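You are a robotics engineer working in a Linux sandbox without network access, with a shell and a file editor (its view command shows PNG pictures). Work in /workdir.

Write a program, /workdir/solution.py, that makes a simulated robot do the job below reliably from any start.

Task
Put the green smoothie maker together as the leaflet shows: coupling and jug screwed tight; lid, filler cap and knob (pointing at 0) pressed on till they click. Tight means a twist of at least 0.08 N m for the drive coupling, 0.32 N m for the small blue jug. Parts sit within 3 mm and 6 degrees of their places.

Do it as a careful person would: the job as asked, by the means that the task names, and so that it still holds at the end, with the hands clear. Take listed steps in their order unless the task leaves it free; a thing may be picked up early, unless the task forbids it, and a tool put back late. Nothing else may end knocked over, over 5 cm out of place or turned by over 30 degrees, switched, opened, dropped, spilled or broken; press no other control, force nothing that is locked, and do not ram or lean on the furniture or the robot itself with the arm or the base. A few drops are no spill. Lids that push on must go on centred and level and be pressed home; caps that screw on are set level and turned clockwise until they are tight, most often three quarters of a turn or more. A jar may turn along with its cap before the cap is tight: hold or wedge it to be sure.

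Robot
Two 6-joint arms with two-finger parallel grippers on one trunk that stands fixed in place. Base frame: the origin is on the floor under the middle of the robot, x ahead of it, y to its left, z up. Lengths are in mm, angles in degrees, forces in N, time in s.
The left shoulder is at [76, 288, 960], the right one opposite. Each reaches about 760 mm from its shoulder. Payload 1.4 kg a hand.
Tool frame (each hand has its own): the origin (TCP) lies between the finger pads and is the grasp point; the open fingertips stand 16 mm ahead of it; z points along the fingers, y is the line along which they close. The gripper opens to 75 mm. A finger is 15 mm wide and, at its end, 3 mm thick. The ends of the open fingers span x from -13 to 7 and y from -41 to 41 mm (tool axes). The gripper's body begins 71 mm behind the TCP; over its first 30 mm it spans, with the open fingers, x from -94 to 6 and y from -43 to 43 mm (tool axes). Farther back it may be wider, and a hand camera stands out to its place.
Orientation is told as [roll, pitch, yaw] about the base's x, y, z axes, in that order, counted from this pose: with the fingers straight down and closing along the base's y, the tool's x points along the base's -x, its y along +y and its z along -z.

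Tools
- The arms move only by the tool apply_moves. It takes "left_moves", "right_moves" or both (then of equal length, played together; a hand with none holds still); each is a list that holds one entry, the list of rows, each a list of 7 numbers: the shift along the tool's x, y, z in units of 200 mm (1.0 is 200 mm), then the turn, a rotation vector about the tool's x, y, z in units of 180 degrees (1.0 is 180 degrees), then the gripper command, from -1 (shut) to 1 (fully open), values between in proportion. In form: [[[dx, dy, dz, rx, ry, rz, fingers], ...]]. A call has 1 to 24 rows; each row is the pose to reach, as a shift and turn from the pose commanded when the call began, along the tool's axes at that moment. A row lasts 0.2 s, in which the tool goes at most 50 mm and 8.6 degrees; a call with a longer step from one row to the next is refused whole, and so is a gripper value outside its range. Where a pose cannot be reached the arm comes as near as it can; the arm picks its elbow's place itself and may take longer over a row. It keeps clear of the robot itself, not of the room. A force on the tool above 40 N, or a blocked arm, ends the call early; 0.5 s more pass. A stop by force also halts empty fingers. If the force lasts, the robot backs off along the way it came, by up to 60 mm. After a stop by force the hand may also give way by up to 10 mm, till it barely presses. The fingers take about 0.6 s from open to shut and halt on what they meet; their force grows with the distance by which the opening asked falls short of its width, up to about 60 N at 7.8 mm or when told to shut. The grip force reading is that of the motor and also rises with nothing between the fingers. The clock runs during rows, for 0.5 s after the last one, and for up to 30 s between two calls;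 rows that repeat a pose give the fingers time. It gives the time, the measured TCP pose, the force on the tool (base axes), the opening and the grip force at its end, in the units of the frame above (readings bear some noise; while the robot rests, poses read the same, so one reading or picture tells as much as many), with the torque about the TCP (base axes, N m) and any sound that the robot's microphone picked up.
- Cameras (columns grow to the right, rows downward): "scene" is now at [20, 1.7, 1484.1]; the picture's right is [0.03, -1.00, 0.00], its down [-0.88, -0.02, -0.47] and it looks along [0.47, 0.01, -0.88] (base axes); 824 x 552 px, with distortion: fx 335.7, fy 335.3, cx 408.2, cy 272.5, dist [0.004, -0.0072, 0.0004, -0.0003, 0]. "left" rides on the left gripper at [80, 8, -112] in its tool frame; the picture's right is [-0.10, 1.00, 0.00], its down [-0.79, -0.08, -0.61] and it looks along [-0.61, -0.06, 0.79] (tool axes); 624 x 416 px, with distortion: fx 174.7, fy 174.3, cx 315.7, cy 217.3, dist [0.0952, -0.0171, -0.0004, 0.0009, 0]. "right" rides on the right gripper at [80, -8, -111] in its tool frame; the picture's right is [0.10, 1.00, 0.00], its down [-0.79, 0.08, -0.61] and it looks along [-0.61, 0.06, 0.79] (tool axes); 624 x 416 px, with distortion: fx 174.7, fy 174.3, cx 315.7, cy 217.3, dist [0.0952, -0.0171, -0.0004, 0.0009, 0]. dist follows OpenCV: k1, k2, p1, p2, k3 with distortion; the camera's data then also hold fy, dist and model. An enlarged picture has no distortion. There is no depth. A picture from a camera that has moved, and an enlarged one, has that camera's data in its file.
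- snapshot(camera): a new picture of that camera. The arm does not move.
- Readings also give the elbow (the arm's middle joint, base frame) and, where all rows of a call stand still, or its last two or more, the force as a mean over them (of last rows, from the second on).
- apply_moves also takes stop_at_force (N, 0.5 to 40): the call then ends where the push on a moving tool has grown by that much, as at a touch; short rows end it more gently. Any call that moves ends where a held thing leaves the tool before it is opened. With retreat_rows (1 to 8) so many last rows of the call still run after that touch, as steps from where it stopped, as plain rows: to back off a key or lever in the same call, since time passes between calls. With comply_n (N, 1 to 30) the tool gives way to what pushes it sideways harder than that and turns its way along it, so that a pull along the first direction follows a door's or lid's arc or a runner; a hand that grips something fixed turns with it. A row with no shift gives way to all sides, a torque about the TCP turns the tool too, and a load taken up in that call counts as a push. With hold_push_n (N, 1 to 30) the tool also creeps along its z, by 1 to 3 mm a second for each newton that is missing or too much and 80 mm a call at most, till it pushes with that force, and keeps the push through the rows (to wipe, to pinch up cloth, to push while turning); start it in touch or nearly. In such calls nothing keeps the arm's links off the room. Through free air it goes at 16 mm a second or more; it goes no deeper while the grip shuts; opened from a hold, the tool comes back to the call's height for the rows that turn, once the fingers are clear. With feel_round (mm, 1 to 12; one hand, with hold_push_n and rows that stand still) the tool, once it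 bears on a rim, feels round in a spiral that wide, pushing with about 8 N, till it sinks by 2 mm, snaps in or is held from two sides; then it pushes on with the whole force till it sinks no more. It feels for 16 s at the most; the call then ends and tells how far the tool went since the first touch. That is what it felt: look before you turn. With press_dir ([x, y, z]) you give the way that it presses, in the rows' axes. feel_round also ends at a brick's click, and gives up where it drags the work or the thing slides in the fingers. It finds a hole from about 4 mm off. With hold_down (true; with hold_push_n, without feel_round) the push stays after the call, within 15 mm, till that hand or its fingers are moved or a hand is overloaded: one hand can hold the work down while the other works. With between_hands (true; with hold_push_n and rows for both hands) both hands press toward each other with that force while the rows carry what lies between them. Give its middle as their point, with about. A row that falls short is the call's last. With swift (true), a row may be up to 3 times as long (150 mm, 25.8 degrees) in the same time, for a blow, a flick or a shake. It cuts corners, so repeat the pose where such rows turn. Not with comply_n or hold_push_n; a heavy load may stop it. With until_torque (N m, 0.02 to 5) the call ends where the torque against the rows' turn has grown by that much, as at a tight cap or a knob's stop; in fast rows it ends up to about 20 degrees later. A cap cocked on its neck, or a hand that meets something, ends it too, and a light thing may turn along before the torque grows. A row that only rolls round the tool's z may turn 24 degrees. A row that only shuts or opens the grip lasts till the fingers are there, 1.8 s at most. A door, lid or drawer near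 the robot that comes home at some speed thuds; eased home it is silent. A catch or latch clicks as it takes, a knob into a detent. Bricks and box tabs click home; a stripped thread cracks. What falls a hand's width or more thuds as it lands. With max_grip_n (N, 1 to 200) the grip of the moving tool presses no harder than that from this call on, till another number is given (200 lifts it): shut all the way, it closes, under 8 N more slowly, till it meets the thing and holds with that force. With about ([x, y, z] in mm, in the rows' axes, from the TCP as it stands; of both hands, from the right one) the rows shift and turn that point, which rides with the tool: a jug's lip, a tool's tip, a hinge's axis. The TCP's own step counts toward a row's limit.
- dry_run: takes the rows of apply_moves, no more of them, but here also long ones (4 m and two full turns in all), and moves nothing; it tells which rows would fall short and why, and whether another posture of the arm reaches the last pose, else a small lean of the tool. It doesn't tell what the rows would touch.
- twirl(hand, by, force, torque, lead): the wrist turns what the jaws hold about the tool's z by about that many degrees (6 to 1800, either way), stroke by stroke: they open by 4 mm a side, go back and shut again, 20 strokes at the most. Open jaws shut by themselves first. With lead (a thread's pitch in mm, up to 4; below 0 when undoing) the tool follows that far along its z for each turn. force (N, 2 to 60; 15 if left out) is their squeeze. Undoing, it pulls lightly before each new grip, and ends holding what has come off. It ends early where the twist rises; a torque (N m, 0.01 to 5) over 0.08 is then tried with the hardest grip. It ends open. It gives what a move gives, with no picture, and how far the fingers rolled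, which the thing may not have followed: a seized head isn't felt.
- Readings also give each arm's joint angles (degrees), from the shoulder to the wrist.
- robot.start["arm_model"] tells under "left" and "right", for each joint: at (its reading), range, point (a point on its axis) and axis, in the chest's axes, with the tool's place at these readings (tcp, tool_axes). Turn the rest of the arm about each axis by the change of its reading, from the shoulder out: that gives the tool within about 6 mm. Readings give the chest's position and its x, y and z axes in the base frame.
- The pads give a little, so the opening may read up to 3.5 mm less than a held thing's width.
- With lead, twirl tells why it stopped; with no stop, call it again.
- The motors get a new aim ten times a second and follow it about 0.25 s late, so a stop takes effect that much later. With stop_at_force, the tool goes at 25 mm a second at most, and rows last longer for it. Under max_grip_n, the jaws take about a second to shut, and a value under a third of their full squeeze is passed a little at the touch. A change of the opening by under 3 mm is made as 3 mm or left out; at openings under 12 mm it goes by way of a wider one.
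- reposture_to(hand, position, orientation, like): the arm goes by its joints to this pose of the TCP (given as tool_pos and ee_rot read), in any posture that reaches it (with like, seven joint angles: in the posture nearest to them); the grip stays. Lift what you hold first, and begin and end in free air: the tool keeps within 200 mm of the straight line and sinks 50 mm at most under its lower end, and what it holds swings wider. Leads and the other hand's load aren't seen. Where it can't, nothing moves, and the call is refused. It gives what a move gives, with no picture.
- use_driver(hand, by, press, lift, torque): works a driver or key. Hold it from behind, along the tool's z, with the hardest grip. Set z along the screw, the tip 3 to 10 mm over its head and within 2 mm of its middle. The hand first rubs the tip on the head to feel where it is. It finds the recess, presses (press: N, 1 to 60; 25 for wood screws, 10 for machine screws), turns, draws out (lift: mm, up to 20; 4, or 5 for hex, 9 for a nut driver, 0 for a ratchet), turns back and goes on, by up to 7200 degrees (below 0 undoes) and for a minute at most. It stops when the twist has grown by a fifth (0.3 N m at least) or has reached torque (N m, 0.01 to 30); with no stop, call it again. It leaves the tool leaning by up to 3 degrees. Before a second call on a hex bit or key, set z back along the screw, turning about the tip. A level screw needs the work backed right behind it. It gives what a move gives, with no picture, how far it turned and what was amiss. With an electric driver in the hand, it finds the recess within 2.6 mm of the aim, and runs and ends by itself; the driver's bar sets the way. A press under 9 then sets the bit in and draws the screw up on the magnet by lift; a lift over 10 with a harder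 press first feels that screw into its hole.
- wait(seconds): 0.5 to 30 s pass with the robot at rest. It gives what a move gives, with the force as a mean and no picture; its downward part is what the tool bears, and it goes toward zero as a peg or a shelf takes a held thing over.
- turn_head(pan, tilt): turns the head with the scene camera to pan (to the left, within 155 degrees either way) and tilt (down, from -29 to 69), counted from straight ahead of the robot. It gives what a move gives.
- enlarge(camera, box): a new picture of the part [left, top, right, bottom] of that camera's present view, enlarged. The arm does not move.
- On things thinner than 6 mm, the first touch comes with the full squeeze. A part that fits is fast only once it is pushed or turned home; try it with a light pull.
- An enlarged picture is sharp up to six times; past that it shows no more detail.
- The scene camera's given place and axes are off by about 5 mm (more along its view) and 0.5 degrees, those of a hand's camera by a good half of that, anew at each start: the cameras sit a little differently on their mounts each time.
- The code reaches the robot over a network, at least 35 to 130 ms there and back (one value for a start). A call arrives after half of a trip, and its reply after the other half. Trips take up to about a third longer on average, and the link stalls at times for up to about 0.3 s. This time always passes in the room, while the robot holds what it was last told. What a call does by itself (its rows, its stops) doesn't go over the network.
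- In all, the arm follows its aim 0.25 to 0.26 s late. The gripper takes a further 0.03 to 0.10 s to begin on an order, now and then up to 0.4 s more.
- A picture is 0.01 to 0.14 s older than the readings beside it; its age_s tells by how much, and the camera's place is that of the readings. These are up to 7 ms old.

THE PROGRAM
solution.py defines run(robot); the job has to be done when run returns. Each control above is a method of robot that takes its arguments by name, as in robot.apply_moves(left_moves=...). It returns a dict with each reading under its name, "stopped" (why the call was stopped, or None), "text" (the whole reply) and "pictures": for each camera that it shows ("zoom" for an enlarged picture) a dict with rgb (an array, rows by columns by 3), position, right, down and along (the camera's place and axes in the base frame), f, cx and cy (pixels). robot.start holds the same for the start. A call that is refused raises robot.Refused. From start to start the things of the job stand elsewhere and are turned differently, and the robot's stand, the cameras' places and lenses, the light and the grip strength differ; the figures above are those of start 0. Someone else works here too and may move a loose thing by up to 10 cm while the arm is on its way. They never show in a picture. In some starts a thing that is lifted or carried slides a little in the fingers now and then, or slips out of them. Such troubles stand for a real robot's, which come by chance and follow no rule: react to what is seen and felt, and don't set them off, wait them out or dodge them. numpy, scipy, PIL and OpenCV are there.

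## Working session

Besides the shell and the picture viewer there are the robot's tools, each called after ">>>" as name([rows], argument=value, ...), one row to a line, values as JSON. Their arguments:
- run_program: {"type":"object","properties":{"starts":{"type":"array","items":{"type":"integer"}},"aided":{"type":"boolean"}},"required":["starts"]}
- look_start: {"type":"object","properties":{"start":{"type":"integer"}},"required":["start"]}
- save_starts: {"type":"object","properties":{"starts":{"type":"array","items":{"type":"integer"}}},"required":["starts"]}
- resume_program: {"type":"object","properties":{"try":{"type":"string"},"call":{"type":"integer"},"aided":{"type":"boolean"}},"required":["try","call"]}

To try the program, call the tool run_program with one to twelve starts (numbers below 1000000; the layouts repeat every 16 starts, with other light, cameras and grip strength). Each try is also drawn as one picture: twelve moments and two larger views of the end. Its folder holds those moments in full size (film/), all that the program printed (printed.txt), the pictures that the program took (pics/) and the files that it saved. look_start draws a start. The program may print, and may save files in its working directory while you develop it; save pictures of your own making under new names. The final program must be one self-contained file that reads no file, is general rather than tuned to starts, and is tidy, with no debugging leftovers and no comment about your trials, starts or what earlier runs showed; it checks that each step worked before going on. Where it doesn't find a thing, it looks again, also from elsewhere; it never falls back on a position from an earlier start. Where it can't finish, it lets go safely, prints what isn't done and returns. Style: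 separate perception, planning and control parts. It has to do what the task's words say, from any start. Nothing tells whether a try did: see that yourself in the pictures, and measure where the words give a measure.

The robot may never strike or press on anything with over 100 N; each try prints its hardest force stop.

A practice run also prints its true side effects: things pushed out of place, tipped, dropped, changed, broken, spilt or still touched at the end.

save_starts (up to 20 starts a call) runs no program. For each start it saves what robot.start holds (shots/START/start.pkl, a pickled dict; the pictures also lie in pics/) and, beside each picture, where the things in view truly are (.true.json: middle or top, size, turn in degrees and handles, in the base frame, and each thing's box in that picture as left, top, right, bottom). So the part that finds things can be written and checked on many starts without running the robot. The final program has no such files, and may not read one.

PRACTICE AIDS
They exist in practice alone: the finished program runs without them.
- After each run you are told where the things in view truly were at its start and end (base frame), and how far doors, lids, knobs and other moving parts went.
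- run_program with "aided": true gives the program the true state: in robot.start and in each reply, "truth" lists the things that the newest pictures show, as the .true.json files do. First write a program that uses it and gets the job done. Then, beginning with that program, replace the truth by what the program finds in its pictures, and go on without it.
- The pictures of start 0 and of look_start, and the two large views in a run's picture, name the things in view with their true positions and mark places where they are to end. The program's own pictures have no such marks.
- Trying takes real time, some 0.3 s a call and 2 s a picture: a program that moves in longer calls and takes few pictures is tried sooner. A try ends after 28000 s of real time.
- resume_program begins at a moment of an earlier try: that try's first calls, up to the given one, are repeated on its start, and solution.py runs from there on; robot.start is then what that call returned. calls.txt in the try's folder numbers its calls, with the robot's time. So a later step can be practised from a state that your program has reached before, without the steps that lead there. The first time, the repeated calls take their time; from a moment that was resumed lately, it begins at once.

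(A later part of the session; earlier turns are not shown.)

```bash
cd /workdir; cat src/a_head.py src/f_kin.py src/b_models.py src/b_parts.py
```

```text
"""Puts the smoothie maker together in the leaflet's order.

Lengths are in mm and angles in degrees. The file has these parts: geometry,
part models, perception, planning, control and the job's steps.
"""
from contextlib import suppress

import cv2
import numpy as np
from scipy.ndimage import gaussian_filter1d, maximum_filter1d, minimum_filter1d
from scipy.optimize import least_squares
from scipy.spatial.transform import Rotation


class Trouble(Exception):
    """A step did not go as planned."""


class Blocked(Trouble):
    """The arm was stopped by what it met."""


# =============================================================================
# Geometry
# =============================================================================

UP = np.array([0.0, 0.0, 1.0])
TOOL_DOWN = np.diag([-1.0, 1.0, -1.0])


def unit(v):
    v = np.asarray(v, float)
    return v / (np.linalg.norm(v, axis=-1, keepdims=True) + 1e-12)


def wrap(angle, period=360.0):
    return (angle + period / 2) % period - period / 2


def rot(vector):
    return Rotation.from_rotvec(np.radians(np.asarray(vector, float))).as_matrix()


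def rot_vector(matrix):
    return np.degrees(Rotation.from_matrix(matrix).as_rotvec())


def rot_z(angle):
    c, s = np.cos(np.radians(angle)), np.sin(np.radians(angle))
    return np.array([[c, -s, 0], [s, c, 0], [0, 0, 1.0]])


def rot_between(a, b):
    axis = np.cross(a, b)
    return rot(unit(axis) * np.degrees(np.arctan2(np.linalg.norm(axis), np.dot(a, b))))


def heading(angle):
    return rot_z(angle)[:, 0]


def circle(radius, count=12):
    return np.array([radius * heading(a) for a in np.arange(count) * 360 / count])


def bearing(v):
    return np.degrees(np.arctan2(v[1], v[0]))


class Pose:
    """A rigid transform."""

    def __init__(self, p=(0, 0, 0), R=None):
        self.p = np.array(p, float)
        self.R = np.eye(3) if R is None else np.array(R, float)

    def __matmul__(self, other):
        if isinstance(other, Pose):
            return Pose(self.p + self.R @ other.p, self.R @ other.R)
        return np.asarray(other, float) @ self.R.T + self.p

    @property
    def inv(self):
        return Pose(-self.R.T @ self.p, self.R.T)

    @property
    def yaw(self):
        return bearing(rot_between(self.R[:, 2], UP) @ self.R[:, 0])

    @property
    def tilt(self):
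        return np.degrees(np.arccos(np.clip(self.R[2, 2], -1, 1)))

    def shifted(self, by):
        return Pose(self.p + by, self.R)

    def raised(self, by):
        return self.shifted(UP * by)

    def turned(self, vector, about):
        R = rot(vector)
        return Pose(about + R @ (self.p - about), R @ self.R)

    def toward(self, other, share):
        turn = rot((1 - share) * rot_vector(self.R @ other.R.T))
        return Pose(self.p + share * (other.p - self.p), turn @ other.R)

    def gap(self, other):
        """Distance and angle to another pose."""
        return np.linalg.norm(other.p - self.p), np.linalg.norm(rot_vector(other.R @ self.R.T))


def upright(p, yaw=0.0):
    return Pose(p, rot_z(yaw))



# =============================================================================
# Geometry of the arms
# =============================================================================

SWING, SHOULDER, ELBOW, PITCH, YAW, ROLL = range(6)
JOINT_LOW = np.array([-140.0, -88, 28, -88, -88, -118])
JOINT_HIGH = np.array([140.0, 118, 175, 88, 88, 118])
UPPER_ARM, FOREARM, FOREARM_BEND = 264.0, np.hypot(245, 60), np.arctan2(60, 245)
WRIST, HAND, TCP_OFFSET = 74.0, 166.3, 44.0


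def tool_axes(yaw, lean):
    """The tool with its closing line level, leaning so that the fingers point toward yaw."""
    return rot_z(yaw) @ rot([0, -lean, 0]) @ TOOL_DOWN


class Linkage:
    """One arm's joints: swing, shoulder, elbow, wrist pitch, wrist yaw and roll."""

    def __init__(self, side):
        self.root = np.array([60.0, 300.0 * side, 960.0])

    def chain(self, joints):
        """The tool's pose, and a point and the axis of each joint."""
        swing, shoulder, elbow, pitch, yaw, roll = np.radians(joints)
        out = np.array([np.cos(swing), np.sin(swing), 0])
        side = np.array([-np.sin(swing), np.cos(swing), 0])
        fore = shoulder + elbow - FOREARM_BEND
        dip = shoulder + elbow + pitch - np.pi / 2
        ahead = np.cos(dip) * out - np.sin(dip) * UP
        under = -np.sin(dip) * out - np.cos(dip) * UP
        at_shoulder = self.root + 20 * out
        at_elbow = at_shoulder + UPPER_ARM * (np.sin(shoulder) * out + np.cos(shoulder) * UP)
        at_pitch = at_elbow + FOREARM * (np.sin(fore) * out + np.cos(fore) * UP)
        at_yaw = at_pitch + WRIST * ahead
        z = np.cos(yaw) * ahead + np.sin(yaw) * side
        level = np.cos(yaw) * side - np.sin(yaw) * ahead
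        x, y = np.cos(roll) * under + np.sin(roll) * level, np.cos(roll) * level - np.sin(roll) * under
        pose = Pose(at_yaw + HAND * z + TCP_OFFSET * x, np.array([x, y, z]).T)
        points = np.array([self.root, at_shoulder, at_elbow, at_pitch, at_yaw, at_yaw])
        return pose, points, np.array([UP, side, side, side, -under, z])

    def forward(self, joints):
        return self.chain(joints)[0]

    def jacobian(self, joints, point):
        """Shift of a point in the hand (mm) and turn of the hand, for a radian of each joint."""
        _, points, axes = self.chain(joints)
        return np.vstack([np.cross(axes, point - points).T, axes.T])

    def inverse(self, pose, least_elbow=0.0):
        """The joint angles for a pose; out of reach, the arm is stretched toward it as far as the elbow may."""
        x, z = pose.R[:, 0], pose.R[:, 2]
        wrist = pose.p - HAND * z - TCP_OFFSET * x - self.root
        swing = np.arctan2(wrist[1], wrist[0])
        out = np.array([np.cos(swing), np.sin(swing), 0])
        side = np.array([-np.sin(swing), np.cos(swing), 0])
        yaw = np.arcsin(np.clip(z @ side, -1, 1))
        dip = np.arctan2(-z[2], z @ out)
        r, h = wrist @ out - 20 - WRIST * np.cos(dip), wrist[2] + WRIST * np.sin(dip)
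        bend = np.arccos(np.clip((r * r + h * h - UPPER_ARM ** 2 - FOREARM ** 2) / (2 * UPPER_ARM * FOREARM), -1, 1))
        bend = max(bend, np.radians(least_elbow) - FOREARM_BEND)
        shoulder = np.arctan2(r, h) - np.arctan2(FOREARM * np.sin(bend), UPPER_ARM + FOREARM * np.cos(bend))
        elbow = bend + FOREARM_BEND
        ahead = np.cos(dip) * out - np.sin(dip) * UP
        under = -np.sin(dip) * out - np.cos(dip) * UP
        roll = np.arctan2(x @ (np.cos(yaw) * side - np.sin(yaw) * ahead), x @ under)
        return np.degrees([swing, shoulder, elbow, dip - shoulder - elbow + np.pi / 2, yaw, roll])

# =============================================================================
# Part models. A part's frame has its origin in the middle of its underside.
# =============================================================================


def box_edges(low, high):
    corners = [np.where([i, j, k], high, low) for i in (0, 1) for j in (0, 1) for k in (0, 1)]
    return [(a, b) for n, a in enumerate(corners) for b in corners[n + 1:] if np.count_nonzero(a != b) == 1]


def fillet(r, z, size):
    """Profile points of a rounded upper outer edge."""
    return [(r - size + size * np.cos(a), z - size + size * np.sin(a)) for a in np.radians([0, 30, 60, 90])]


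def rounded_edges(low, high, radius):
    """The edges of a box with rounded edges, as rods that show only toward the outside."""
    middle = np.add(low, high) / 2
    return [(a, b, radius, np.sign(np.round((a + b) / 2 - middle, 3)))
            for a, b in box_edges(np.add(low, radius), np.subtract(high, radius))]


def stroke(points, width):
    """Both borders of a painted line."""
    points = np.array(points, float)
    sides = width / 2 * unit(np.cross(np.diff(points, axis=0), UP))
    return [(a + k * s, b + k * s) for a, b, s in zip(points, points[1:], sides) for k in (-1, 1)]


class Shape:
    """A solid of revolution with boxes and round rods, and the lines that a picture shows of it.

    The profile runs counter-clockwise in the (r, z) plane; a third entry marks an edge that
    shows even where it is no outline. Outlines are used between the heights in `outline`.
    """

    CELL = 0.25

    def __init__(self, profile, boxes=(), cuts=(), rods=(), lines=(), outline=(-1, 999), clear=False, spacing=2.0):
        self.profile = np.array([p[:2] for p in profile], float)
        self.rods = [(np.array(a, float), np.array(b, float), r, unit(rest[0]) if rest else None) for a, b, r, *rest in rods]
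        self.sharp = [len(p) > 2 for p in profile]
        self.boxes = [np.array(b, float) for b in boxes]
        self.cuts = [np.array(b, float) for b in cuts]
        self.lines = [np.array(line, float) for line in lines]
        self.outline, self.clear, self.spacing = outline, clear, spacing
        self.radius, self.height = self.profile.max(axis=0)
        step = np.roll(self.profile, -1, axis=0) - self.profile
        self.normals = unit(step[:, ::-1] * [1, -1])
        section = np.zeros((int(self.height / self.CELL) + 20, int(self.radius / self.CELL) + 10), np.uint8)
        mirrored = np.where(self.profile[:, :1] > 0, self.profile, self.profile - [2, 0])
        cv2.fillPoly(section, [np.round(mirrored / self.CELL + [0, 9]).astype(np.int32)], 1)
        self.distance = self.CELL * (cv2.distanceTransform(1 - section, cv2.DIST_L2, 3) - cv2.distanceTransform(section, cv2.DIST_L2, 3))

    @staticmethod
    def _in_box(points, box, grow):
        return np.all((points > box[0] - grow) & (points < box[1] + grow), axis=-1)

    def contains(self, points, grow):
        rows, cols = self.distance.shape
        r = np.clip(np.hypot(points[..., 0], points[..., 1]) / self.CELL, 0, cols - 1).astype(int)
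        z = np.clip(points[..., 2] / self.CELL + 9.5, 0, rows - 1).astype(int)
        inside = (self.distance[z, r] < grow) & (not self.clear)
        for box in self.cuts:
            inside &= ~self._in_box(points, box, -grow)
        for box in self.boxes:
            inside |= self._in_box(points, box, grow)
        return inside

    def _rims(self, eye):
        for i, (r, z) in enumerate(self.profile):
            if r < 1 or not self.outline[0] <= z <= self.outline[1]:
                continue
            a = np.linspace(0, 2 * np.pi, max(16, int(2 * np.pi * r / self.spacing)), endpoint=False)
            out = np.stack([np.cos(a), np.sin(a), 0 * a], axis=1)
            points = r * out + z * UP
            facing = [np.sum((n[0] * out + n[1] * UP) * (eye - points), axis=1) > 0
                      for n in (self.normals[i - 1], self.normals[i])]
            keep = facing[0] != facing[1]
            if self.sharp[i]:
                keep |= facing[0] | self.clear
            for box in self.cuts:
                keep &= ~self._in_box(points, box, 1.0)
            yield points[keep], np.cross(UP, out[keep])

    def _flanks(self, eye):
        for (r0, z0), (r1, z1), (nr, nz) in zip(self.profile, np.roll(self.profile, -1, axis=0), self.normals):
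            if nr < 0.2 or z0 < self.outline[0] or z1 > self.outline[1]:
                continue
            cosine = (nr * r0 - nz * (eye[2] - z0)) / (nr * np.hypot(eye[0], eye[1]) + 1e-9)
            if abs(cosine) < 1:
                for side in (-1, 1):
                    out = heading(bearing(eye) + side * np.degrees(np.arccos(cosine)))
                    yield r0 * out + z0 * UP, r1 * out + z1 * UP

    def _rod_sides(self, eye):
        for a, b, radius, outward in self.rods:
            across = unit(np.cross(b - a, eye - a))
            for side in (across, -across):
                if outward is None or side @ outward > 0.7:
                    yield a + radius * side, b + radius * side

    def edges(self, eye, marks=False):
        """Points and tangents of the edges that may show from the eye; with marks, those that tell the yaw."""
        parts = [np.zeros((2, 0, 3))] if marks else list(self._rims(eye))
        for a, b in [*(() if marks else self._flanks(eye)), *self._rod_sides(eye), *self.lines]:
            count = int(round(np.linalg.norm(b - a) / self.spacing))
            share = (np.arange(count)[:, None] + 0.5) / max(count, 1)
            parts.append((a + share * (b - a), np.tile(unit(b - a), (count, 1))))
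        return np.vstack([p for p, _ in parts]), np.vstack([t for _, t in parts])


class Stack:
    """Several shapes at fixed poses, taken as one."""

    def __init__(self, members):
        self.members = members
        self.radius = max(shape.radius for shape, _ in members)
        self.height = max(shape.height + pose.p[2] for shape, pose in members)

    def contains(self, points, grow):
        return np.any([shape.contains(pose.inv @ points, grow) for shape, pose in self.members], axis=0)

    def edges(self, eye, marks=False):
        found = [(pose, *shape.edges(pose.inv @ eye, marks)) for shape, pose in self.members]
        return np.vstack([pose @ p for pose, p, _ in found]), np.vstack([t @ pose.R.T for pose, _, t in found])


class Fingers:
    """The gripper as a solid in the tool's frame; it hides what lies behind it."""

    def __init__(self, opening):
        self.half = opening / 2

    def contains(self, points, grow):
        x, y, z = points[..., 0], np.abs(points[..., 1]), points[..., 2]
        back = 16 - z
        finger = (back > -2) & (back < 90) & (x < 9) & (x > -5 - 0.9 * back)
        finger &= (y > self.half - grow / 2) & (y < self.half + 5 + 0.42 * back)
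        return finger | ((z < -68) & (z > -220) & (x < 9) & (x > -97) & (y < 48))


def finger_outlines(opening):
    """The edges of both fingertips as the hand's camera sees them, in the tool's frame."""
    outline = np.array([(7, 19, -38), (7, 7.6, -10.85), (7, 2.9, 16), (7, 0, 16), (-4.7, 0, 16), (-24.1, 0, -8)])
    sides = [(outline + [0, opening / 2, 0]) * [1, side, 1] for side in (-1, 1)]
    return Shape([(0, 0), (0.5, 0), (0, 0.5)], lines=[line for side in sides for line in zip(side, side[1:])], spacing=1.0)


TABLE, TRAY = 740.0, 744.0
PLATE_FRONT, PLATE_TOP = 176.0, 858.0
COLLAR_FLOOR, COLLAR_TOP, COLLAR_IN, COLLAR_OUT, SLOT = 92.75, 104.0, 36.0, 45.0, 7.75
SHAFT = np.array([94.0, 0.0, 34.5])
FOOT_FLOOR = 19.4
DIGITS = (
    [[(0, 5.1), (-1.7, 4.6), (-2.8, 3.3), (-3.35, 1.2), (-3.35, -1.2), (-2.8, -3.3), (-1.7, -4.6), (0, -5.1), (1.7, -4.6),
      (2.8, -3.3), (3.35, -1.2), (3.35, 1.2), (2.8, 3.3), (1.7, 4.6)],
     [(0, 3.6), (-1.1, 3), (-1.5, 1.2), (-1.5, -1.2), (-1.1, -3), (0, -3.6), (1.1, -3), (1.5, -1.2), (1.5, 1.2), (1.1, 3)]],
    [[(1, 5.05), (-0.8, 5.05), (-3.3, 3.4), (-3.3, 1.9), (-0.85, 3.4), (-0.85, -3.55), (-3.35, -3.55), (-3.35, -5.05),
      (3.35, -5.05), (3.35, -3.55), (1, -3.55)]],
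    [[(2, 4.7), (0, 5.1), (-2.2, 4.4), (-3.3, 2.4), (-1.5, 2.2), (-0.9, 3.3), (0.3, 3.6), (1.3, 3.1), (1.5, 2), (0.8, 0.8),
      (-2.9, -2.9), (-3.45, -3.8), (-3.45, -5.05), (3.45, -5.05), (3.45, -3.55), (-1.3, -3.55), (2.3, -0.1), (3.2, 1.4), (3.2, 3.2)]],
    [[(0, 5.05), (-2.3, 4.3), (-3.3, 2.5), (-1.5, 2.3), (-0.6, 3.5), (1, 3.3), (1.4, 1.8), (0.5, 0.9), (-1, 0.8), (-1, -0.7),
      (1.1, -1), (1.7, -2.2), (1, -3.3), (-0.8, -3.3), (-1.7, -2.1), (-3.5, -2.3), (-2.3, -4.4), (0, -5.05), (2.3, -4.5),
      (3.5, -2.9), (3.3, -1.2), (1.6, 0.1), (3, 1.2), (3.3, 3), (2.2, 4.5)]])


def base_shape():
    """The motor base: x points from the collar to the panel, the slots and the "0" lie along y."""
    lines = []
    for end in (-1, 1):
        for side in (-SLOT, SLOT):
            a, b = (np.array([side, end * np.sqrt(r * r - SLOT * SLOT), COLLAR_TOP]) for r in (COLLAR_IN, COLLAR_OUT))
            down = (COLLAR_FLOOR - COLLAR_TOP) * UP
            lines += [(a, b), (a, a + down), (b, b + down)]
    for number, outlines in enumerate(DIGITS):
        middle = SHAFT + [-0.5, -0.25, 0] + 26.2 * heading(45 * number - 90)
        for outline in outlines:
            points = [middle + [-v, u, 0] for u, v in outline]
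            lines += zip(points, points[1:] + points[:1])
    rods = [rod for rod in rounded_edges((50, -44.15, 2.8), (135, 44.15, SHAFT[2]), 6.2) if rod[3][0] >= 0]
    rods += [(SHAFT, SHAFT + 7.5 * UP, 3), (COLLAR_FLOOR * UP, (COLLAR_FLOOR + 6.3) * UP, 3)]
    profile = [(0, 4), (63, 4), (61, 40), (51, COLLAR_FLOOR - 3), (48, COLLAR_FLOOR), (COLLAR_OUT, COLLAR_FLOOR, 1),
               (COLLAR_OUT, COLLAR_TOP, 1), (COLLAR_IN, COLLAR_TOP, 1), (COLLAR_IN, COLLAR_FLOOR, 1), (0, COLLAR_FLOOR)]
    return Shape(profile, boxes=[[(40, -42.5, 4.5), (133.4, 42.5, 33)]], rods=rods, lines=lines, spacing=1.8,
                 cuts=[[(-SLOT, -50, COLLAR_FLOOR), (SLOT, 50, COLLAR_TOP + 2)]], outline=(COLLAR_FLOOR - 0.1, 999))


LUGS = [[(33, -6.5, 0.4), (45.25, 6.5, 10.1)], [(-45.25, -6.5, 0.4), (-33, 6.5, 10.1)]]
HANDLE = [((57, 0, 131.5), (78, 0, 129.7), 7), ((91.2, 0, 118), (87.2, 0, 74), 7), ((78, 0, 64.8), (52, 0, 55.3), 7)]
JUG_WALL = Shape([(26, 0), (30, 0), (30, 10), (42.4, 29.5), (55, 127), (55, 144), (54.9, 146), (40.4, 29.5), (26, 9)],
                 rods=HANDLE, clear=True, spacing=3, outline=(-1, 145))
JUG_BEAD = Shape([(54 + 1.3 * np.cos(a), 148.5 + 1.3 * np.sin(a)) for a in np.radians(range(-165, 180, 30))], spacing=2.5)
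SHAPES = {
    "base": base_shape(),
    "knob": Shape([(0, 0.2), (15.95, 0.2), *fillet(15.95, 18, 3.25), (0, 18)], lines=stroke([(3, 0, 18.3), (15, 0, 18.3)], 3),
                  spacing=1.2),
    "coupling": Shape([(3.7, 0.3), (14.67, 0.3), (14.67, 9.3, 1), (3.7, 9.3, 1)], spacing=1.2),
    "foot": Shape([(0, 0.4), (34.87, 0.4), (34.87, 31.5, 1), (31.9, 31.5), (30.65, 30.2, 1), (30.65, FOOT_FLOOR, 1), (0, FOOT_FLOOR)],
                  boxes=LUGS, lines=[edge for lug in LUGS for edge in box_edges(*lug)]),
    "ring": Shape([(23, 0.55), (29.5, 0.55), (29.5, 3.45, 1), (23, 3.45, 1)], spacing=1.5),
    "jug": Stack([(JUG_WALL, Pose()), (JUG_BEAD, Pose())]),
    "lid": Shape([(0, 0), (49.5, 0), (49.5, 10.5), (58, 10.5), (58, 15, 1), (26, 15), (26, 30, 1), (20, 30, 1), (18, 28),
                  (18, 10), (0, 10)], spacing=2.5),
    "cap": Shape([(0, 0), (16.5, 0), (16.5, 7.5), (22, 7.5), *fillet(22, 28, 4.5), (0, 28)], spacing=1.5),
}
MARKED = ("base", "knob", "foot", "jug")


class Seat:
    """Where a part ends on its host, how far above that it first meets the host, and with how much play it goes in.

    While it goes in, the camera watches a thing, in the spheres (x, y, z, radius) given after its name, best from within
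    a sector (bearing from the seat, spread). A part with a period fits only at turns that are multiples of it; one with
    a tip goes in leaning by that angle, far side first.
    """

    def __init__(self, host, pose, entry, play, watch, sector=(0, 180), period=0, tip=0):
        self.host, self.pose, self.entry, self.play = host, pose, entry, play
        self.watch, self.sector, self.period, self.tip = watch, sector, period, tip


COLLAR = ("base", (0, 0, 100, 52))
SEATS = {
    "knob": Seat("base", upright(SHAFT, -90), 8.3, 0.7, ("base", (104, 0, 36, 48)), sector=(68, 100), period=360),
    "coupling": Seat("base", upright((COLLAR_FLOOR - 0.5) * UP), 7.8, 0.7, COLLAR),
    "foot": Seat("base", upright((COLLAR_FLOOR - 0.5) * UP, 90), 11.75, 0.9, COLLAR, period=180),
    "ring": Seat("foot", upright(FOOT_FLOOR * UP), 12.2, 1.1, COLLAR, tip=10),
    "jug": Seat("foot", upright((FOOT_FLOOR + 3.6) * UP), 8.6, 1.0, COLLAR),
    "lid": Seat("jug", upright(139.5 * UP), 10.5, 1.6, ("jug",)),
    "cap": Seat("lid", upright(22.5 * UP), 7.5, 1.4, ("lid",)),
}
```

```bash
cd /workdir; cat src/c_fit.py src/d_calib.py
```

```text
# =============================================================================
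# Perception: pictures and model fitting
# =============================================================================


def camera_pose(picture):
    axes = np.array([picture["right"], picture["down"], picture["along"]]).T
    return Pose(picture["position"], Rotation.from_matrix(axes).as_matrix())


class View:
    """A picture without distortion and the pose of the camera that took it."""

    def __init__(self, picture, pose=None):
        self.f = float(picture["f"])
        self.centre = np.array([picture["cx"], picture["cy"]], float)
        self.rgb = np.ascontiguousarray(picture["rgb"])
        if picture.get("dist") is not None:
            lens = np.array([[self.f, 0, self.centre[0]], [0, picture["fy"], self.centre[1]], [0, 0, 1]])
            ideal = np.array([[self.f, 0, self.centre[0]], [0, self.f, self.centre[1]], [0, 0, 1]])
            self.rgb = cv2.undistort(self.rgb, lens, np.array(picture["dist"], float), None, ideal)
        self.pose = pose or camera_pose(picture)
        self.size = np.array(self.rgb.shape[1::-1])
        self._tone = None
        self._grain = {}

    def project(self, points):
        q = self.pose.inv @ points
        return q[..., :2] / np.maximum(q[..., 2:], 1e-3) * self.f + self.centre

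    def ray(self, pixels):
        flat = (np.asarray(pixels, float) - self.centre) / self.f
        return unit(np.concatenate([flat, np.ones(flat.shape[:-1] + (1,))], axis=-1) @ self.pose.R.T)

    def on_level(self, pixels, z):
        ray = self.ray(pixels)
        return self.pose.p + ray * (z - self.pose.p[2]) / np.minimum(ray[..., 2:], -1e-3)

    def scale(self, point):
        """Pixels per millimetre at a point."""
        return self.f / max((self.pose.inv @ point)[2], 10.0)

    def shows(self, pixels, border=2):
        return np.all((pixels > border) & (pixels < self.size - 1 - border), axis=-1)

    @property
    def tone(self):
        """Brightness and two colour differences, on a scale that evens out the exposure."""
        if self._tone is None:
            level = np.log(cv2.GaussianBlur(self.rgb.astype(np.float32), (0, 0), 0.9) + 25)
            mix = np.array([[0.3, 0.5, 0.2], [1.0, -1.0, 0.0], [0.4, 0.4, -0.8]], np.float32)
            self._tone = level @ mix.T
        return self._tone

    def grain(self, shrink):
        """The direction of the edges as a double-angle field, in a picture so many times smaller."""
        if shrink not in self._grain:
            tone = cv2.GaussianBlur(self.tone, (0, 0), 0.5 * shrink)[::shrink, ::shrink]
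            gx, gy = (cv2.Sobel(tone, cv2.CV_32F, *d) / 8 for d in ((1, 0), (0, 1)))
            power = (gx * gx + gy * gy).sum(axis=2) + 0.012 ** 2
            field = np.dstack([(gx * gx - gy * gy).sum(axis=2), (2 * gx * gy).sum(axis=2)]) / power[..., None]
            self._grain[shrink] = cv2.GaussianBlur(field, (0, 0), 0.7)
        return self._grain[shrink]


def sample(image, pixels):
    flat = np.asarray(pixels, np.float32).reshape(len(pixels), -1, 2)
    values = cv2.remap(image, flat, None, cv2.INTER_LINEAR, borderMode=cv2.BORDER_REPLICATE)
    return values.reshape(np.shape(pixels)[:-1] + image.shape[2:])


def hidden(points, eye, solids, grow):
    """Which points are hidden from the eye by any of the (solid, pose) pairs, grown by so many mm."""
    steps = np.concatenate([np.arange(1.0, 20), np.arange(20, 130, 2.5)])
    path = points[:, None] + unit(eye - points)[:, None] * steps[:, None]
    covered = np.zeros(len(points), bool)
    for solid, pose in solids:
        covered |= solid.contains(pose.inv @ path, grow).any(axis=1)
    return covered


def visible_edges(view, shape, pose, others=(), marks=False):
    points, tangents = shape.edges(pose.inv @ view.pose.p, marks)
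    near = view.shows(view.project(pose @ points), -100)
    points, tangents = points[near], tangents[near]
    keep = ~(hidden(pose @ points, view.pose.p, [(shape, pose)], -0.6) | hidden(pose @ points, view.pose.p, others, 0.6))
    return points[keep], tangents[keep]


def edge_pixels(view, pose, points, tangents):
    pixels = view.project(pose @ points)
    along = unit(view.project(pose @ (points + 0.1 * tangents)) - pixels)
    return pixels, along[:, ::-1] * [1, -1]


def double_angle(normals):
    return np.stack([normals[:, 0] ** 2 - normals[:, 1] ** 2, 2 * normals[:, 0] * normals[:, 1]], axis=1)


def best_yaw(view, shape, pose, turns, others, doubt=0.1):
    """The pose turned about its axis by that one of turns which fits the shape's marks best; wide turns meet doubt."""
    shrink = int(np.clip(round(0.5 * view.scale(pose.p)), 1, 4))
    scores = []
    for turn in turns:
        turned = pose @ upright((0, 0, 0), turn)
        pixels, normals = edge_pixels(view, turned, *visible_edges(view, shape, turned, others, marks=True))
        agreement = np.sum(sample(view.grain(shrink), pixels / shrink) * double_angle(normals), axis=1) if len(pixels) else []
        scores.append(np.sum(agreement * view.shows(pixels)) / (len(pixels) + 10) - doubt * (abs(turn) > 15))
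    return pose @ upright((0, 0, 0), turns[np.argmax(scores)])


def pointer_yaw(view, pose):
    """The knob's pose, turned to where its top is reddest."""
    turns = np.arange(0, 360, 2)
    spokes = circle(1.0, len(turns))[:, None] * np.arange(5.0, 15)[:, None] + SHAPES["knob"].height * UP
    redness = gaussian_filter1d(sample(view.tone, view.project(pose @ spokes))[..., 1].mean(axis=1), 3, mode="wrap")
    return pose @ upright((0, 0, 0), turns[redness.argmax()] * (redness.max() > np.median(redness) + 0.08))


def match_template(view, pixels, normals, reach, shrink):
    """The best shift (pixels, within reach) of a set of edges over the picture, and its score."""
    field = view.grain(shrink)
    span = int(np.ceil(reach / shrink))
    cells = np.round(pixels / shrink).astype(int)
    low, high = cells.min(axis=0), cells.max(axis=0)
    template = np.zeros((high[1] - low[1] + 1, high[0] - low[0] + 1, 2), np.float32)
    np.add.at(template, (cells[:, 1] - low[1], cells[:, 0] - low[0]), double_angle(normals) / len(pixels))
    size = tuple(int(v) for v in high - low + 1 + 2 * span)
    move = np.float32([[1, 0, span - low[0]], [0, 1, span - low[1]]])
    scores = cv2.matchTemplate(cv2.warpAffine(field, move, size), template, cv2.TM_CCORR)
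    _, best, _, where = cv2.minMaxLoc(scores)
    return (np.array(where) - span) * shrink, best


def search(view, shape, guesses, reach, others=(), level=False):
    """Slides each guessed pose over the picture by up to reach mm; gives (score, pose), best first.

    With level, the pose keeps its height; otherwise it keeps its distance from the camera.
    """
    found = []
    for pose in guesses:
        points, tangents = visible_edges(view, shape, pose, others)
        if len(points) < 12:
            continue
        middle = pose @ points.mean(axis=0)
        scale = view.scale(middle)
        pixels, normals = edge_pixels(view, pose, points, tangents)
        shrink = int(np.clip(round(scale * max(0.7, shape.radius / 45)), 1, 6))
        shift, score = match_template(view, pixels, normals, min(reach * scale, 400), shrink)
        pixel = view.project(middle) + shift
        if level:
            moved = view.on_level(pixel, middle[2])
        else:
            ray = view.ray(pixel)
            moved = view.pose.p + ray * (view.f / scale) / (ray @ view.pose.R[:, 2])
        found.append((score, pose.shifted(moved - middle)))
    return sorted(found, key=lambda item: -item[0])


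def nearest_edges(view, pixels, normals, spread):
    """For each model edge: the offset (pixels) to the likeliest picture edge, and its weight."""
    reach = int(np.ceil(2.5 * spread)) + 2
    offsets = np.arange(-reach, reach + 1.0)
    along = normals[:, ::-1] * [-1, 1]
    grid = (pixels[:, None, None] + offsets[:, None, None] * normals[:, None, None]
            + np.array([-2.0, 0.0, 2.0])[:, None] * along[:, None, None])
    profile = sample(view.tone, grid).mean(axis=2)
    slope = np.linalg.norm(profile[:, 2:] - profile[:, :-2], axis=2) / 2
    plain = slope * np.exp(profile[:, 1:-1, 0])
    left, middle, right = plain[:, :-2], plain[:, 1:-1], plain[:, 2:]
    position = offsets[2:-2] + np.clip(0.5 * (left - right) / np.minimum(left - 2 * middle + right, -1e-9), -0.5, 0.5)
    slope = slope[:, 1:-1]
    strength = np.where((middle >= left) & (middle > right), slope ** 2 / (slope ** 2 + 0.02 ** 2), 0)
    merit = strength * slope ** 0.3 * np.exp(-0.5 * (position / (1.5 * spread)) ** 2)
    rows, best = np.arange(len(pixels)), merit.argmax(axis=1)
    return position[rows, best], strength[rows, best] * view.shows(pixels, 3)


class Fit:
    """A fitted pose, the share of the model's edges that the picture bears out, and its information."""

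    def __init__(self, pose, quality, count, information):
        self.pose, self.quality, self.count, self.information = pose, quality, count, information


def refine(view, shape, pose, others=(), prior=None, slack=(20, 20, 20, 4, 4, 10), start=1.5):
    """Fits a pose to the picture's edges, starting within about `start` mm of them.

    The pose is drawn toward the prior with the given slack (mm and degrees, in the prior's axes).
    """
    prior = prior or pose
    axes = np.kron(np.eye(2), prior.R)
    stiffness = axes @ np.diag(1 / np.array(slack, float) ** 2) @ axes.T
    scale = view.scale(pose.p)
    floor = max(0.8, 0.2 * scale)
    information = np.zeros((6, 6))
    for turn, spread in enumerate(np.geomspace(max(start * scale, 1.5 * floor), floor, 9)):
        if turn % 3 == 0:
            points, tangents = visible_edges(view, shape, pose, others)
        if len(points) < 12:
            return Fit(pose, 0.0, 0, information)
        pixels, normals = edge_pixels(view, pose, points, tangents)
        offset, strength = nearest_edges(view, pixels, normals, min(spread, 25))
        local = view.pose.inv @ (pose @ points)
        depth = np.maximum(local[:, 2:], 10)
        toward = np.hstack([normals, -np.sum(normals * local[:, :2] / depth, axis=1, keepdims=True)])
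        toward = (view.f / depth * toward) @ view.pose.R.T
        jacobian = np.hstack([toward, np.radians(np.cross(points @ pose.R.T, toward))])
        away = np.concatenate([pose.p - prior.p, rot_vector(pose.R @ prior.R.T)])
        step = np.zeros(6)
        for _ in range(3):
            weight = strength / (1 + ((offset - jacobian @ step) / spread) ** 2) ** 2 / (3 * spread) ** 2
            information = jacobian.T @ (weight[:, None] * jacobian)
            step = np.linalg.solve(information + stiffness, jacobian.T @ (weight * offset) - stiffness @ away)
        pose = Pose(pose.p + step[:3], rot(step[3:]) @ pose.R)
    inside = view.shows(pixels, 3)
    close = np.abs(offset - jacobian @ step) < 1.6 * floor
    quality = np.sum(close * np.minimum(1, 2.5 * strength)) / max(inside.sum(), 0.6 * len(inside))
    return Fit(pose, quality, int(inside.sum()), information)



def settle_fit(view, shape, pose, others, slack, sweep):
    """Refines a rough pose, trying the yaws within sweep on the way."""
    rough = refine(view, shape, pose, others, slack=slack, start=1.5 + shape.radius / 25).pose
    if sweep:
        turns = np.arange(-sweep, sweep + 1, 1.5 if sweep < 20 else 3)
        rough = pointer_yaw(view, rough) if shape is SHAPES["knob"] else best_yaw(view, shape, rough, turns, others)
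        pose = pose @ upright((0, 0, 0), wrap(rough.yaw - pose.yaw))
    return refine(view, shape, rough, others, prior=pose, slack=slack, start=1.2)


def locate(view, shape, guesses, reach, others=(), slack=(20, 20, 2, 1, 1, 15), level=True, sweep=0, enough=0.85):
    """The best fit that a search round the guessed poses leads to."""
    best = Fit(guesses[0], 0.0, 0, np.zeros((6, 6)))
    for _, pose in search(view, shape, guesses, reach, others, level)[:4]:
        best = max(best, settle_fit(view, shape, pose, others, slack, sweep), key=lambda fit: fit.quality)
        if best.quality > enough:
            break
    return best


def variants(view, pose, middle, depth, tilt, yaw=0):
    """The pose, nearer and farther along the line of sight, tipped to and from the camera, and turned."""
    point = pose @ middle
    ahead = unit(point - view.pose.p)
    return [pose.turned(a * unit(np.cross(ahead, UP)) + b * UP, point).shifted(d * ahead)
            for d in np.linspace(-depth, depth, 1 + 2 * int(np.ceil(depth / 10))) for a in sorted({-tilt, 0, tilt}) for b in sorted({-yaw, 0, yaw})]


def leanings(pose, middle, tilt):
    """The pose, tipped to all sides."""
    return [pose.turned(tilt * heading(a), pose @ middle) for a in range(0, 360, 45)]


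# =============================================================================
# Perception: where a hand and its camera truly are
# =============================================================================


class Calibration:
    """An arm's joint offsets and camera mount, from what its camera saw of its fingers and of the base.

    The values are six joint offsets, a turn of the mount and a rise of the whole arm.
    """

    PRIOR = np.array([1.5] * 3 + [3.0] * 3 + [0.3] * 3 + [2.0])
    LANDMARK_PRIOR = np.array([25.0, 25.0, 8.0])
    NOISE = np.array([0.6] * 3 + [0.25] * 3)

    def __init__(self, side, mount):
        self.side, self.mount = side, mount
        self.values = np.zeros(10)
        self.linkage = Linkage(side)
        self.middle = self.linkage.inverse(Pose([420, 260 * side, 850], tool_axes(0, 0)))
        self.sightings = []
        self.landmarks = []

    @property
    def offsets(self):
        return self.values[:6]

    def _linkage(self, values):
        """The true linkage: in the middle of its reach the offsets turn the tool but hardly shift it."""
        linkage = Linkage(self.side)
        linkage.root += linkage.forward(self.middle).p - linkage.forward(self.middle + values[:6]).p + values[9] * UP
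        return linkage

    def _camera(self, joints, linkage, values):
        return linkage.forward(joints + values[:6]) @ Pose(R=rot(values[6:9])) @ self.mount

    def tool(self, joints):
        return self.linkage.forward(joints + self.offsets)

    def camera(self, joints):
        return self._camera(joints, self.linkage, self.values)

    def fit_mount(self, view, opening):
        """Corrects the camera's place on the hand by the fingertips; tells whether they were clear to see."""
        tool = view.pose @ self.mount.inv
        fit = locate(view, finger_outlines(opening), variants(view, tool, (0, 0, 0), 6, 0), 14,
                     slack=(5, 5, 5, 0.3, 0.3, 0.3), level=False)
        if fit.quality > 0.85:
            self.mount = fit.pose.inv @ view.pose
        return fit.quality > 0.85

    def add_landmark(self, expected):
        """Begins a series of sightings of the base, which stands near that pose."""
        self.landmarks.append([upright([*expected.p[:2], TABLE], expected.yaw), np.zeros(3)])

    def landmark(self, index=-1, shift=None):
        expected, known = self.landmarks[index]
        x, y, yaw = known if shift is None else shift
        return upright(expected.p + [x, y, 0], expected.yaw + yaw)

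    def note(self, view, fit):
        """Adds a sighting of the last landmark; the one that then fits worst is dropped if it is far off."""
        spread = np.linalg.inv(fit.information + 1e-4 * np.eye(6)) + np.diag(self.NOISE ** 2)
        self.sightings.append((len(self.landmarks) - 1, view.joints, view.pose.inv @ fit.pose,
                               np.linalg.inv(np.linalg.cholesky(spread))))
        misfits = self._solve()
        if len(misfits) > 2 and misfits.max() > 4.5:
            del self.sightings[misfits.argmax()]
            self._solve()

    def _solve(self):
        def residuals(values):
            shifts, linkage = values[10:].reshape(-1, 3), self._linkage(values)
            parts = [values[:10] / self.PRIOR, (shifts / self.LANDMARK_PRIOR).ravel()]
            for index, joints, seen, whiten in self.sightings:
                pose, place = self._camera(joints, linkage, values) @ seen, self.landmark(index, shifts[index])
                misfit = whiten @ np.concatenate([pose.p - place.p, rot_vector(pose.R @ place.R.T)])
                parts.append(misfit / (1 + misfit @ misfit / 9) ** 0.25)
            return np.concatenate(parts)

        start = np.concatenate([self.values] + [shift for _, shift in self.landmarks])
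        result = least_squares(residuals, start, ftol=1e-4)
        self.values = result.x[:10]
        self.linkage = self._linkage(self.values)
        for landmark, shift in zip(self.landmarks, result.x[10:].reshape(-1, 3)):
            landmark[1] = shift
        misfits = np.linalg.norm(result.fun[len(start):].reshape(-1, 6), axis=1)
        log('cal', self.values, fp(self.landmark()), misfits)  # dev
        return misfits


# =============================================================================
# Perception: keeping track of the things
# =============================================================================


def extent(name):
    """Spheres (x, y, z, radius) that hold what is to be seen of a thing."""
    shape = SHAPES[name]
    special = {"base": [(0, 0, 98, 55), (96, 0, 25, 58)], "foot": [(0, 0, 14, 47)],
               "jug": [(0, 0, 135, 62), (0, 0, 20, 46), (85, 0, 100, 35)]}
    return special.get(name, [(0, 0, shape.height / 2, 1.15 * shape.radius)])


class Scene:
    """Where the things stand, which of them are mounted on the base and fastened there, and where one sits in a hand."""

    SURE = 0.62

    def __init__(self):
        self.things = {"table": Pose(), "robot": Pose()}
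        self.mounted = ["base"]
        self.fastened = set()
        self.held = {}
        self.places, self.sides, self.lanes = [], {}, {}
        self.worktop = None

    def around(self, *leaving_out):
        return {name: pose for name, pose in self.things.items() if name not in leaving_out and name not in self.held}

    def seat(self, name, turn=0.0):
        return self.things[SEATS[name].host] @ SEATS[name].pose @ upright((0, 0, 0), turn)

    def shape(self, name, whole):
        """A thing's shape; the whole base takes in what is mounted on it."""
        if name != "base" or not whole or len(self.mounted) == 1:
            return SHAPES[name]
        return Stack([(SHAPES[other], self.things[name].inv @ self.things[other]) for other in self.mounted])

    def update(self, name, pose):
        """Notes a thing's pose; what is mounted or lies on the base moves along."""
        old = self.things.get(name)
        if name in self.mounted and old:
            change = pose @ old.inv if name == "base" else Pose(pose.p - old.p)
            self.things.update({other: change @ self.things[other] for other in self.things
                                if other in self.mounted or not self.on_worktop(other)})
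        self.things[name] = pose

    def discover(self, name, pose, lanes):
        """Notes a thing that was seen from afar, standing on the worktop."""
        self.lanes[name] = lanes
        log('lanes', name, lanes) if lanes else 0  # dev
        self.update(name, upright([*pose.p[:2], level_of(name)], pose.yaw))
        self.places.append(pose.p)
        self.sides[name] = np.sign(pose.p[1])

    def on_worktop(self, name):
        return self.things[name].p[2] < TRAY + 20

    def lose(self, name):
        """Notes that a loose part is not where it was thought to be."""
        if name not in self.mounted:
            del self.things[name]

    def mount(self, name, turn=0.0):
        self.things[name] = self.seat(name, turn)
        self.mounted.append(name)

    def unmount(self, name, found):
        """Notes that a part is not on its seat but at that pose as seen from there, or at an unknown place."""
        self.mounted.remove(name)
        del self.things[name]
        if found:
            self.things[name] = self.seat(name) @ found

    def dropped(self, name, pose):
        """Notes that a part has left the fingers at that pose: it lies below, on its host or on the worktop."""
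        seat = self.seat(name)
        over_host = np.linalg.norm((pose.p - seat.p)[:2]) < 25 and pose.p[2] > seat.p[2] - 5
        self.things[name] = upright([*pose.p[:2], min(seat.p[2] + 4, pose.p[2]) if over_host else level_of(name)], pose.yaw)

    def screens(self, arm, name):
        """What may hide a thing from a hand's camera."""
        near = [(SHAPES[other], pose) for other, pose in self.around(name).items()
                if other in SHAPES and other != "jug" and np.linalg.norm((pose.p - arm.pose.p)[:2]) < 170]
        held = [(SHAPES[other], arm.pose @ pose) for other, pose in self.held.items() if other != name]
        return [(Fingers(arm.width + 2 * (arm.opening == 0)), arm.pose), *near, *held]

    def expected(self, arm, name):
        return arm.pose @ self.held[name] if name in self.held else self.things[name]

    def sight(self, arm, name, *spheres, reach=8.0, tilt=1.5):
        """Fits a thing in the hand's picture, within reach (mm) and tilt of where it is thought to be."""
        shape, spheres = SHAPES[name], np.array(spheres or extent(name), float)
        view = arm.look(self.expected(arm, name) @ spheres[:, :3], spheres[:, 3] + reach)
        guess, others = self.expected(arm, name), self.screens(arm, name)
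        slack = (4 + reach / 2,) * 3 + (tilt, tilt, 8)
        sweep = {"base": (0, 15), "knob": (15, 15), "foot": (15, 90), "jug": (15, 180)}.get(name, (0, 0))[reach > 22]

        def merit(fit):
            return fit.quality - 0.08 * np.linalg.norm((fit.pose.p - guess.p) * [1, 1, 2]) / max(reach, 10)

        guesses = variants(view, guess, spheres[0, :3], min(reach, 20), 4 * (tilt > 2) * max(1, tilt / 5), 8 * (sweep > 0))
        if tilt > 2 and name in ("jug", "ring"):
            guesses += leanings(guess, spheres[0, :3], 4 if name == "jug" else 12)
        fit = settle_fit(view, shape, guess, others, slack, sweep)
        for tries, span, level in (([guess], reach, name not in self.held and tilt < 5), (guesses, reach + 8, False)):
            if merit(fit) < (0.83 if reach > 8 or tries is not guesses else 0.7):
                fit = max(fit, locate(view, shape, tries, span, others, slack, level, sweep), key=merit)
        show(view, [(shape, fit.pose)], '%s %.2f' % (name, fit.quality), others)  # dev
        log('held' if name in self.held else 'look', name, fp(fit.pose), 'q %.2f' % fit.quality, fit.count, 'moved', fit.pose.p - guess.p, 'true', arm.robot.tinfo(name))  # dev
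        return view, fit

    def credible(self, arm, name, fit, reach):
        """Whether a fit is good, within reach of where the thing was and, if that stands, at its level."""
        expected = self.expected(arm, name)
        level = level_of(name) if name not in self.held and self.on_worktop(name) else expected.p[2]
        return fit.quality >= self.SURE and fit.pose.gap(expected)[0] < reach and abs(fit.pose.p[2] - level) < 14

    def inspect(self, arm, name, *spheres, reach=8.0, tilt=1.5):
        """Finds a thing anew, standing or in the hand, and gives its pose; a doubtful sighting is taken again."""
        _, fit = self.sight(arm, name, *spheres, reach=reach, tilt=tilt)
        if not self.credible(arm, name, fit, reach):
            arm.rest()
            _, fit = self.sight(arm, name, *spheres, reach=reach + 6, tilt=2 * tilt)
        if not self.credible(arm, name, fit, 2 * reach + 12):
            raise Trouble(f"the {name} is not where it was")
        if name in self.held:
            self.held[name] = arm.pose.inv @ fit.pose
        else:
            self.update(name, fit.pose)
        return fit.pose
```

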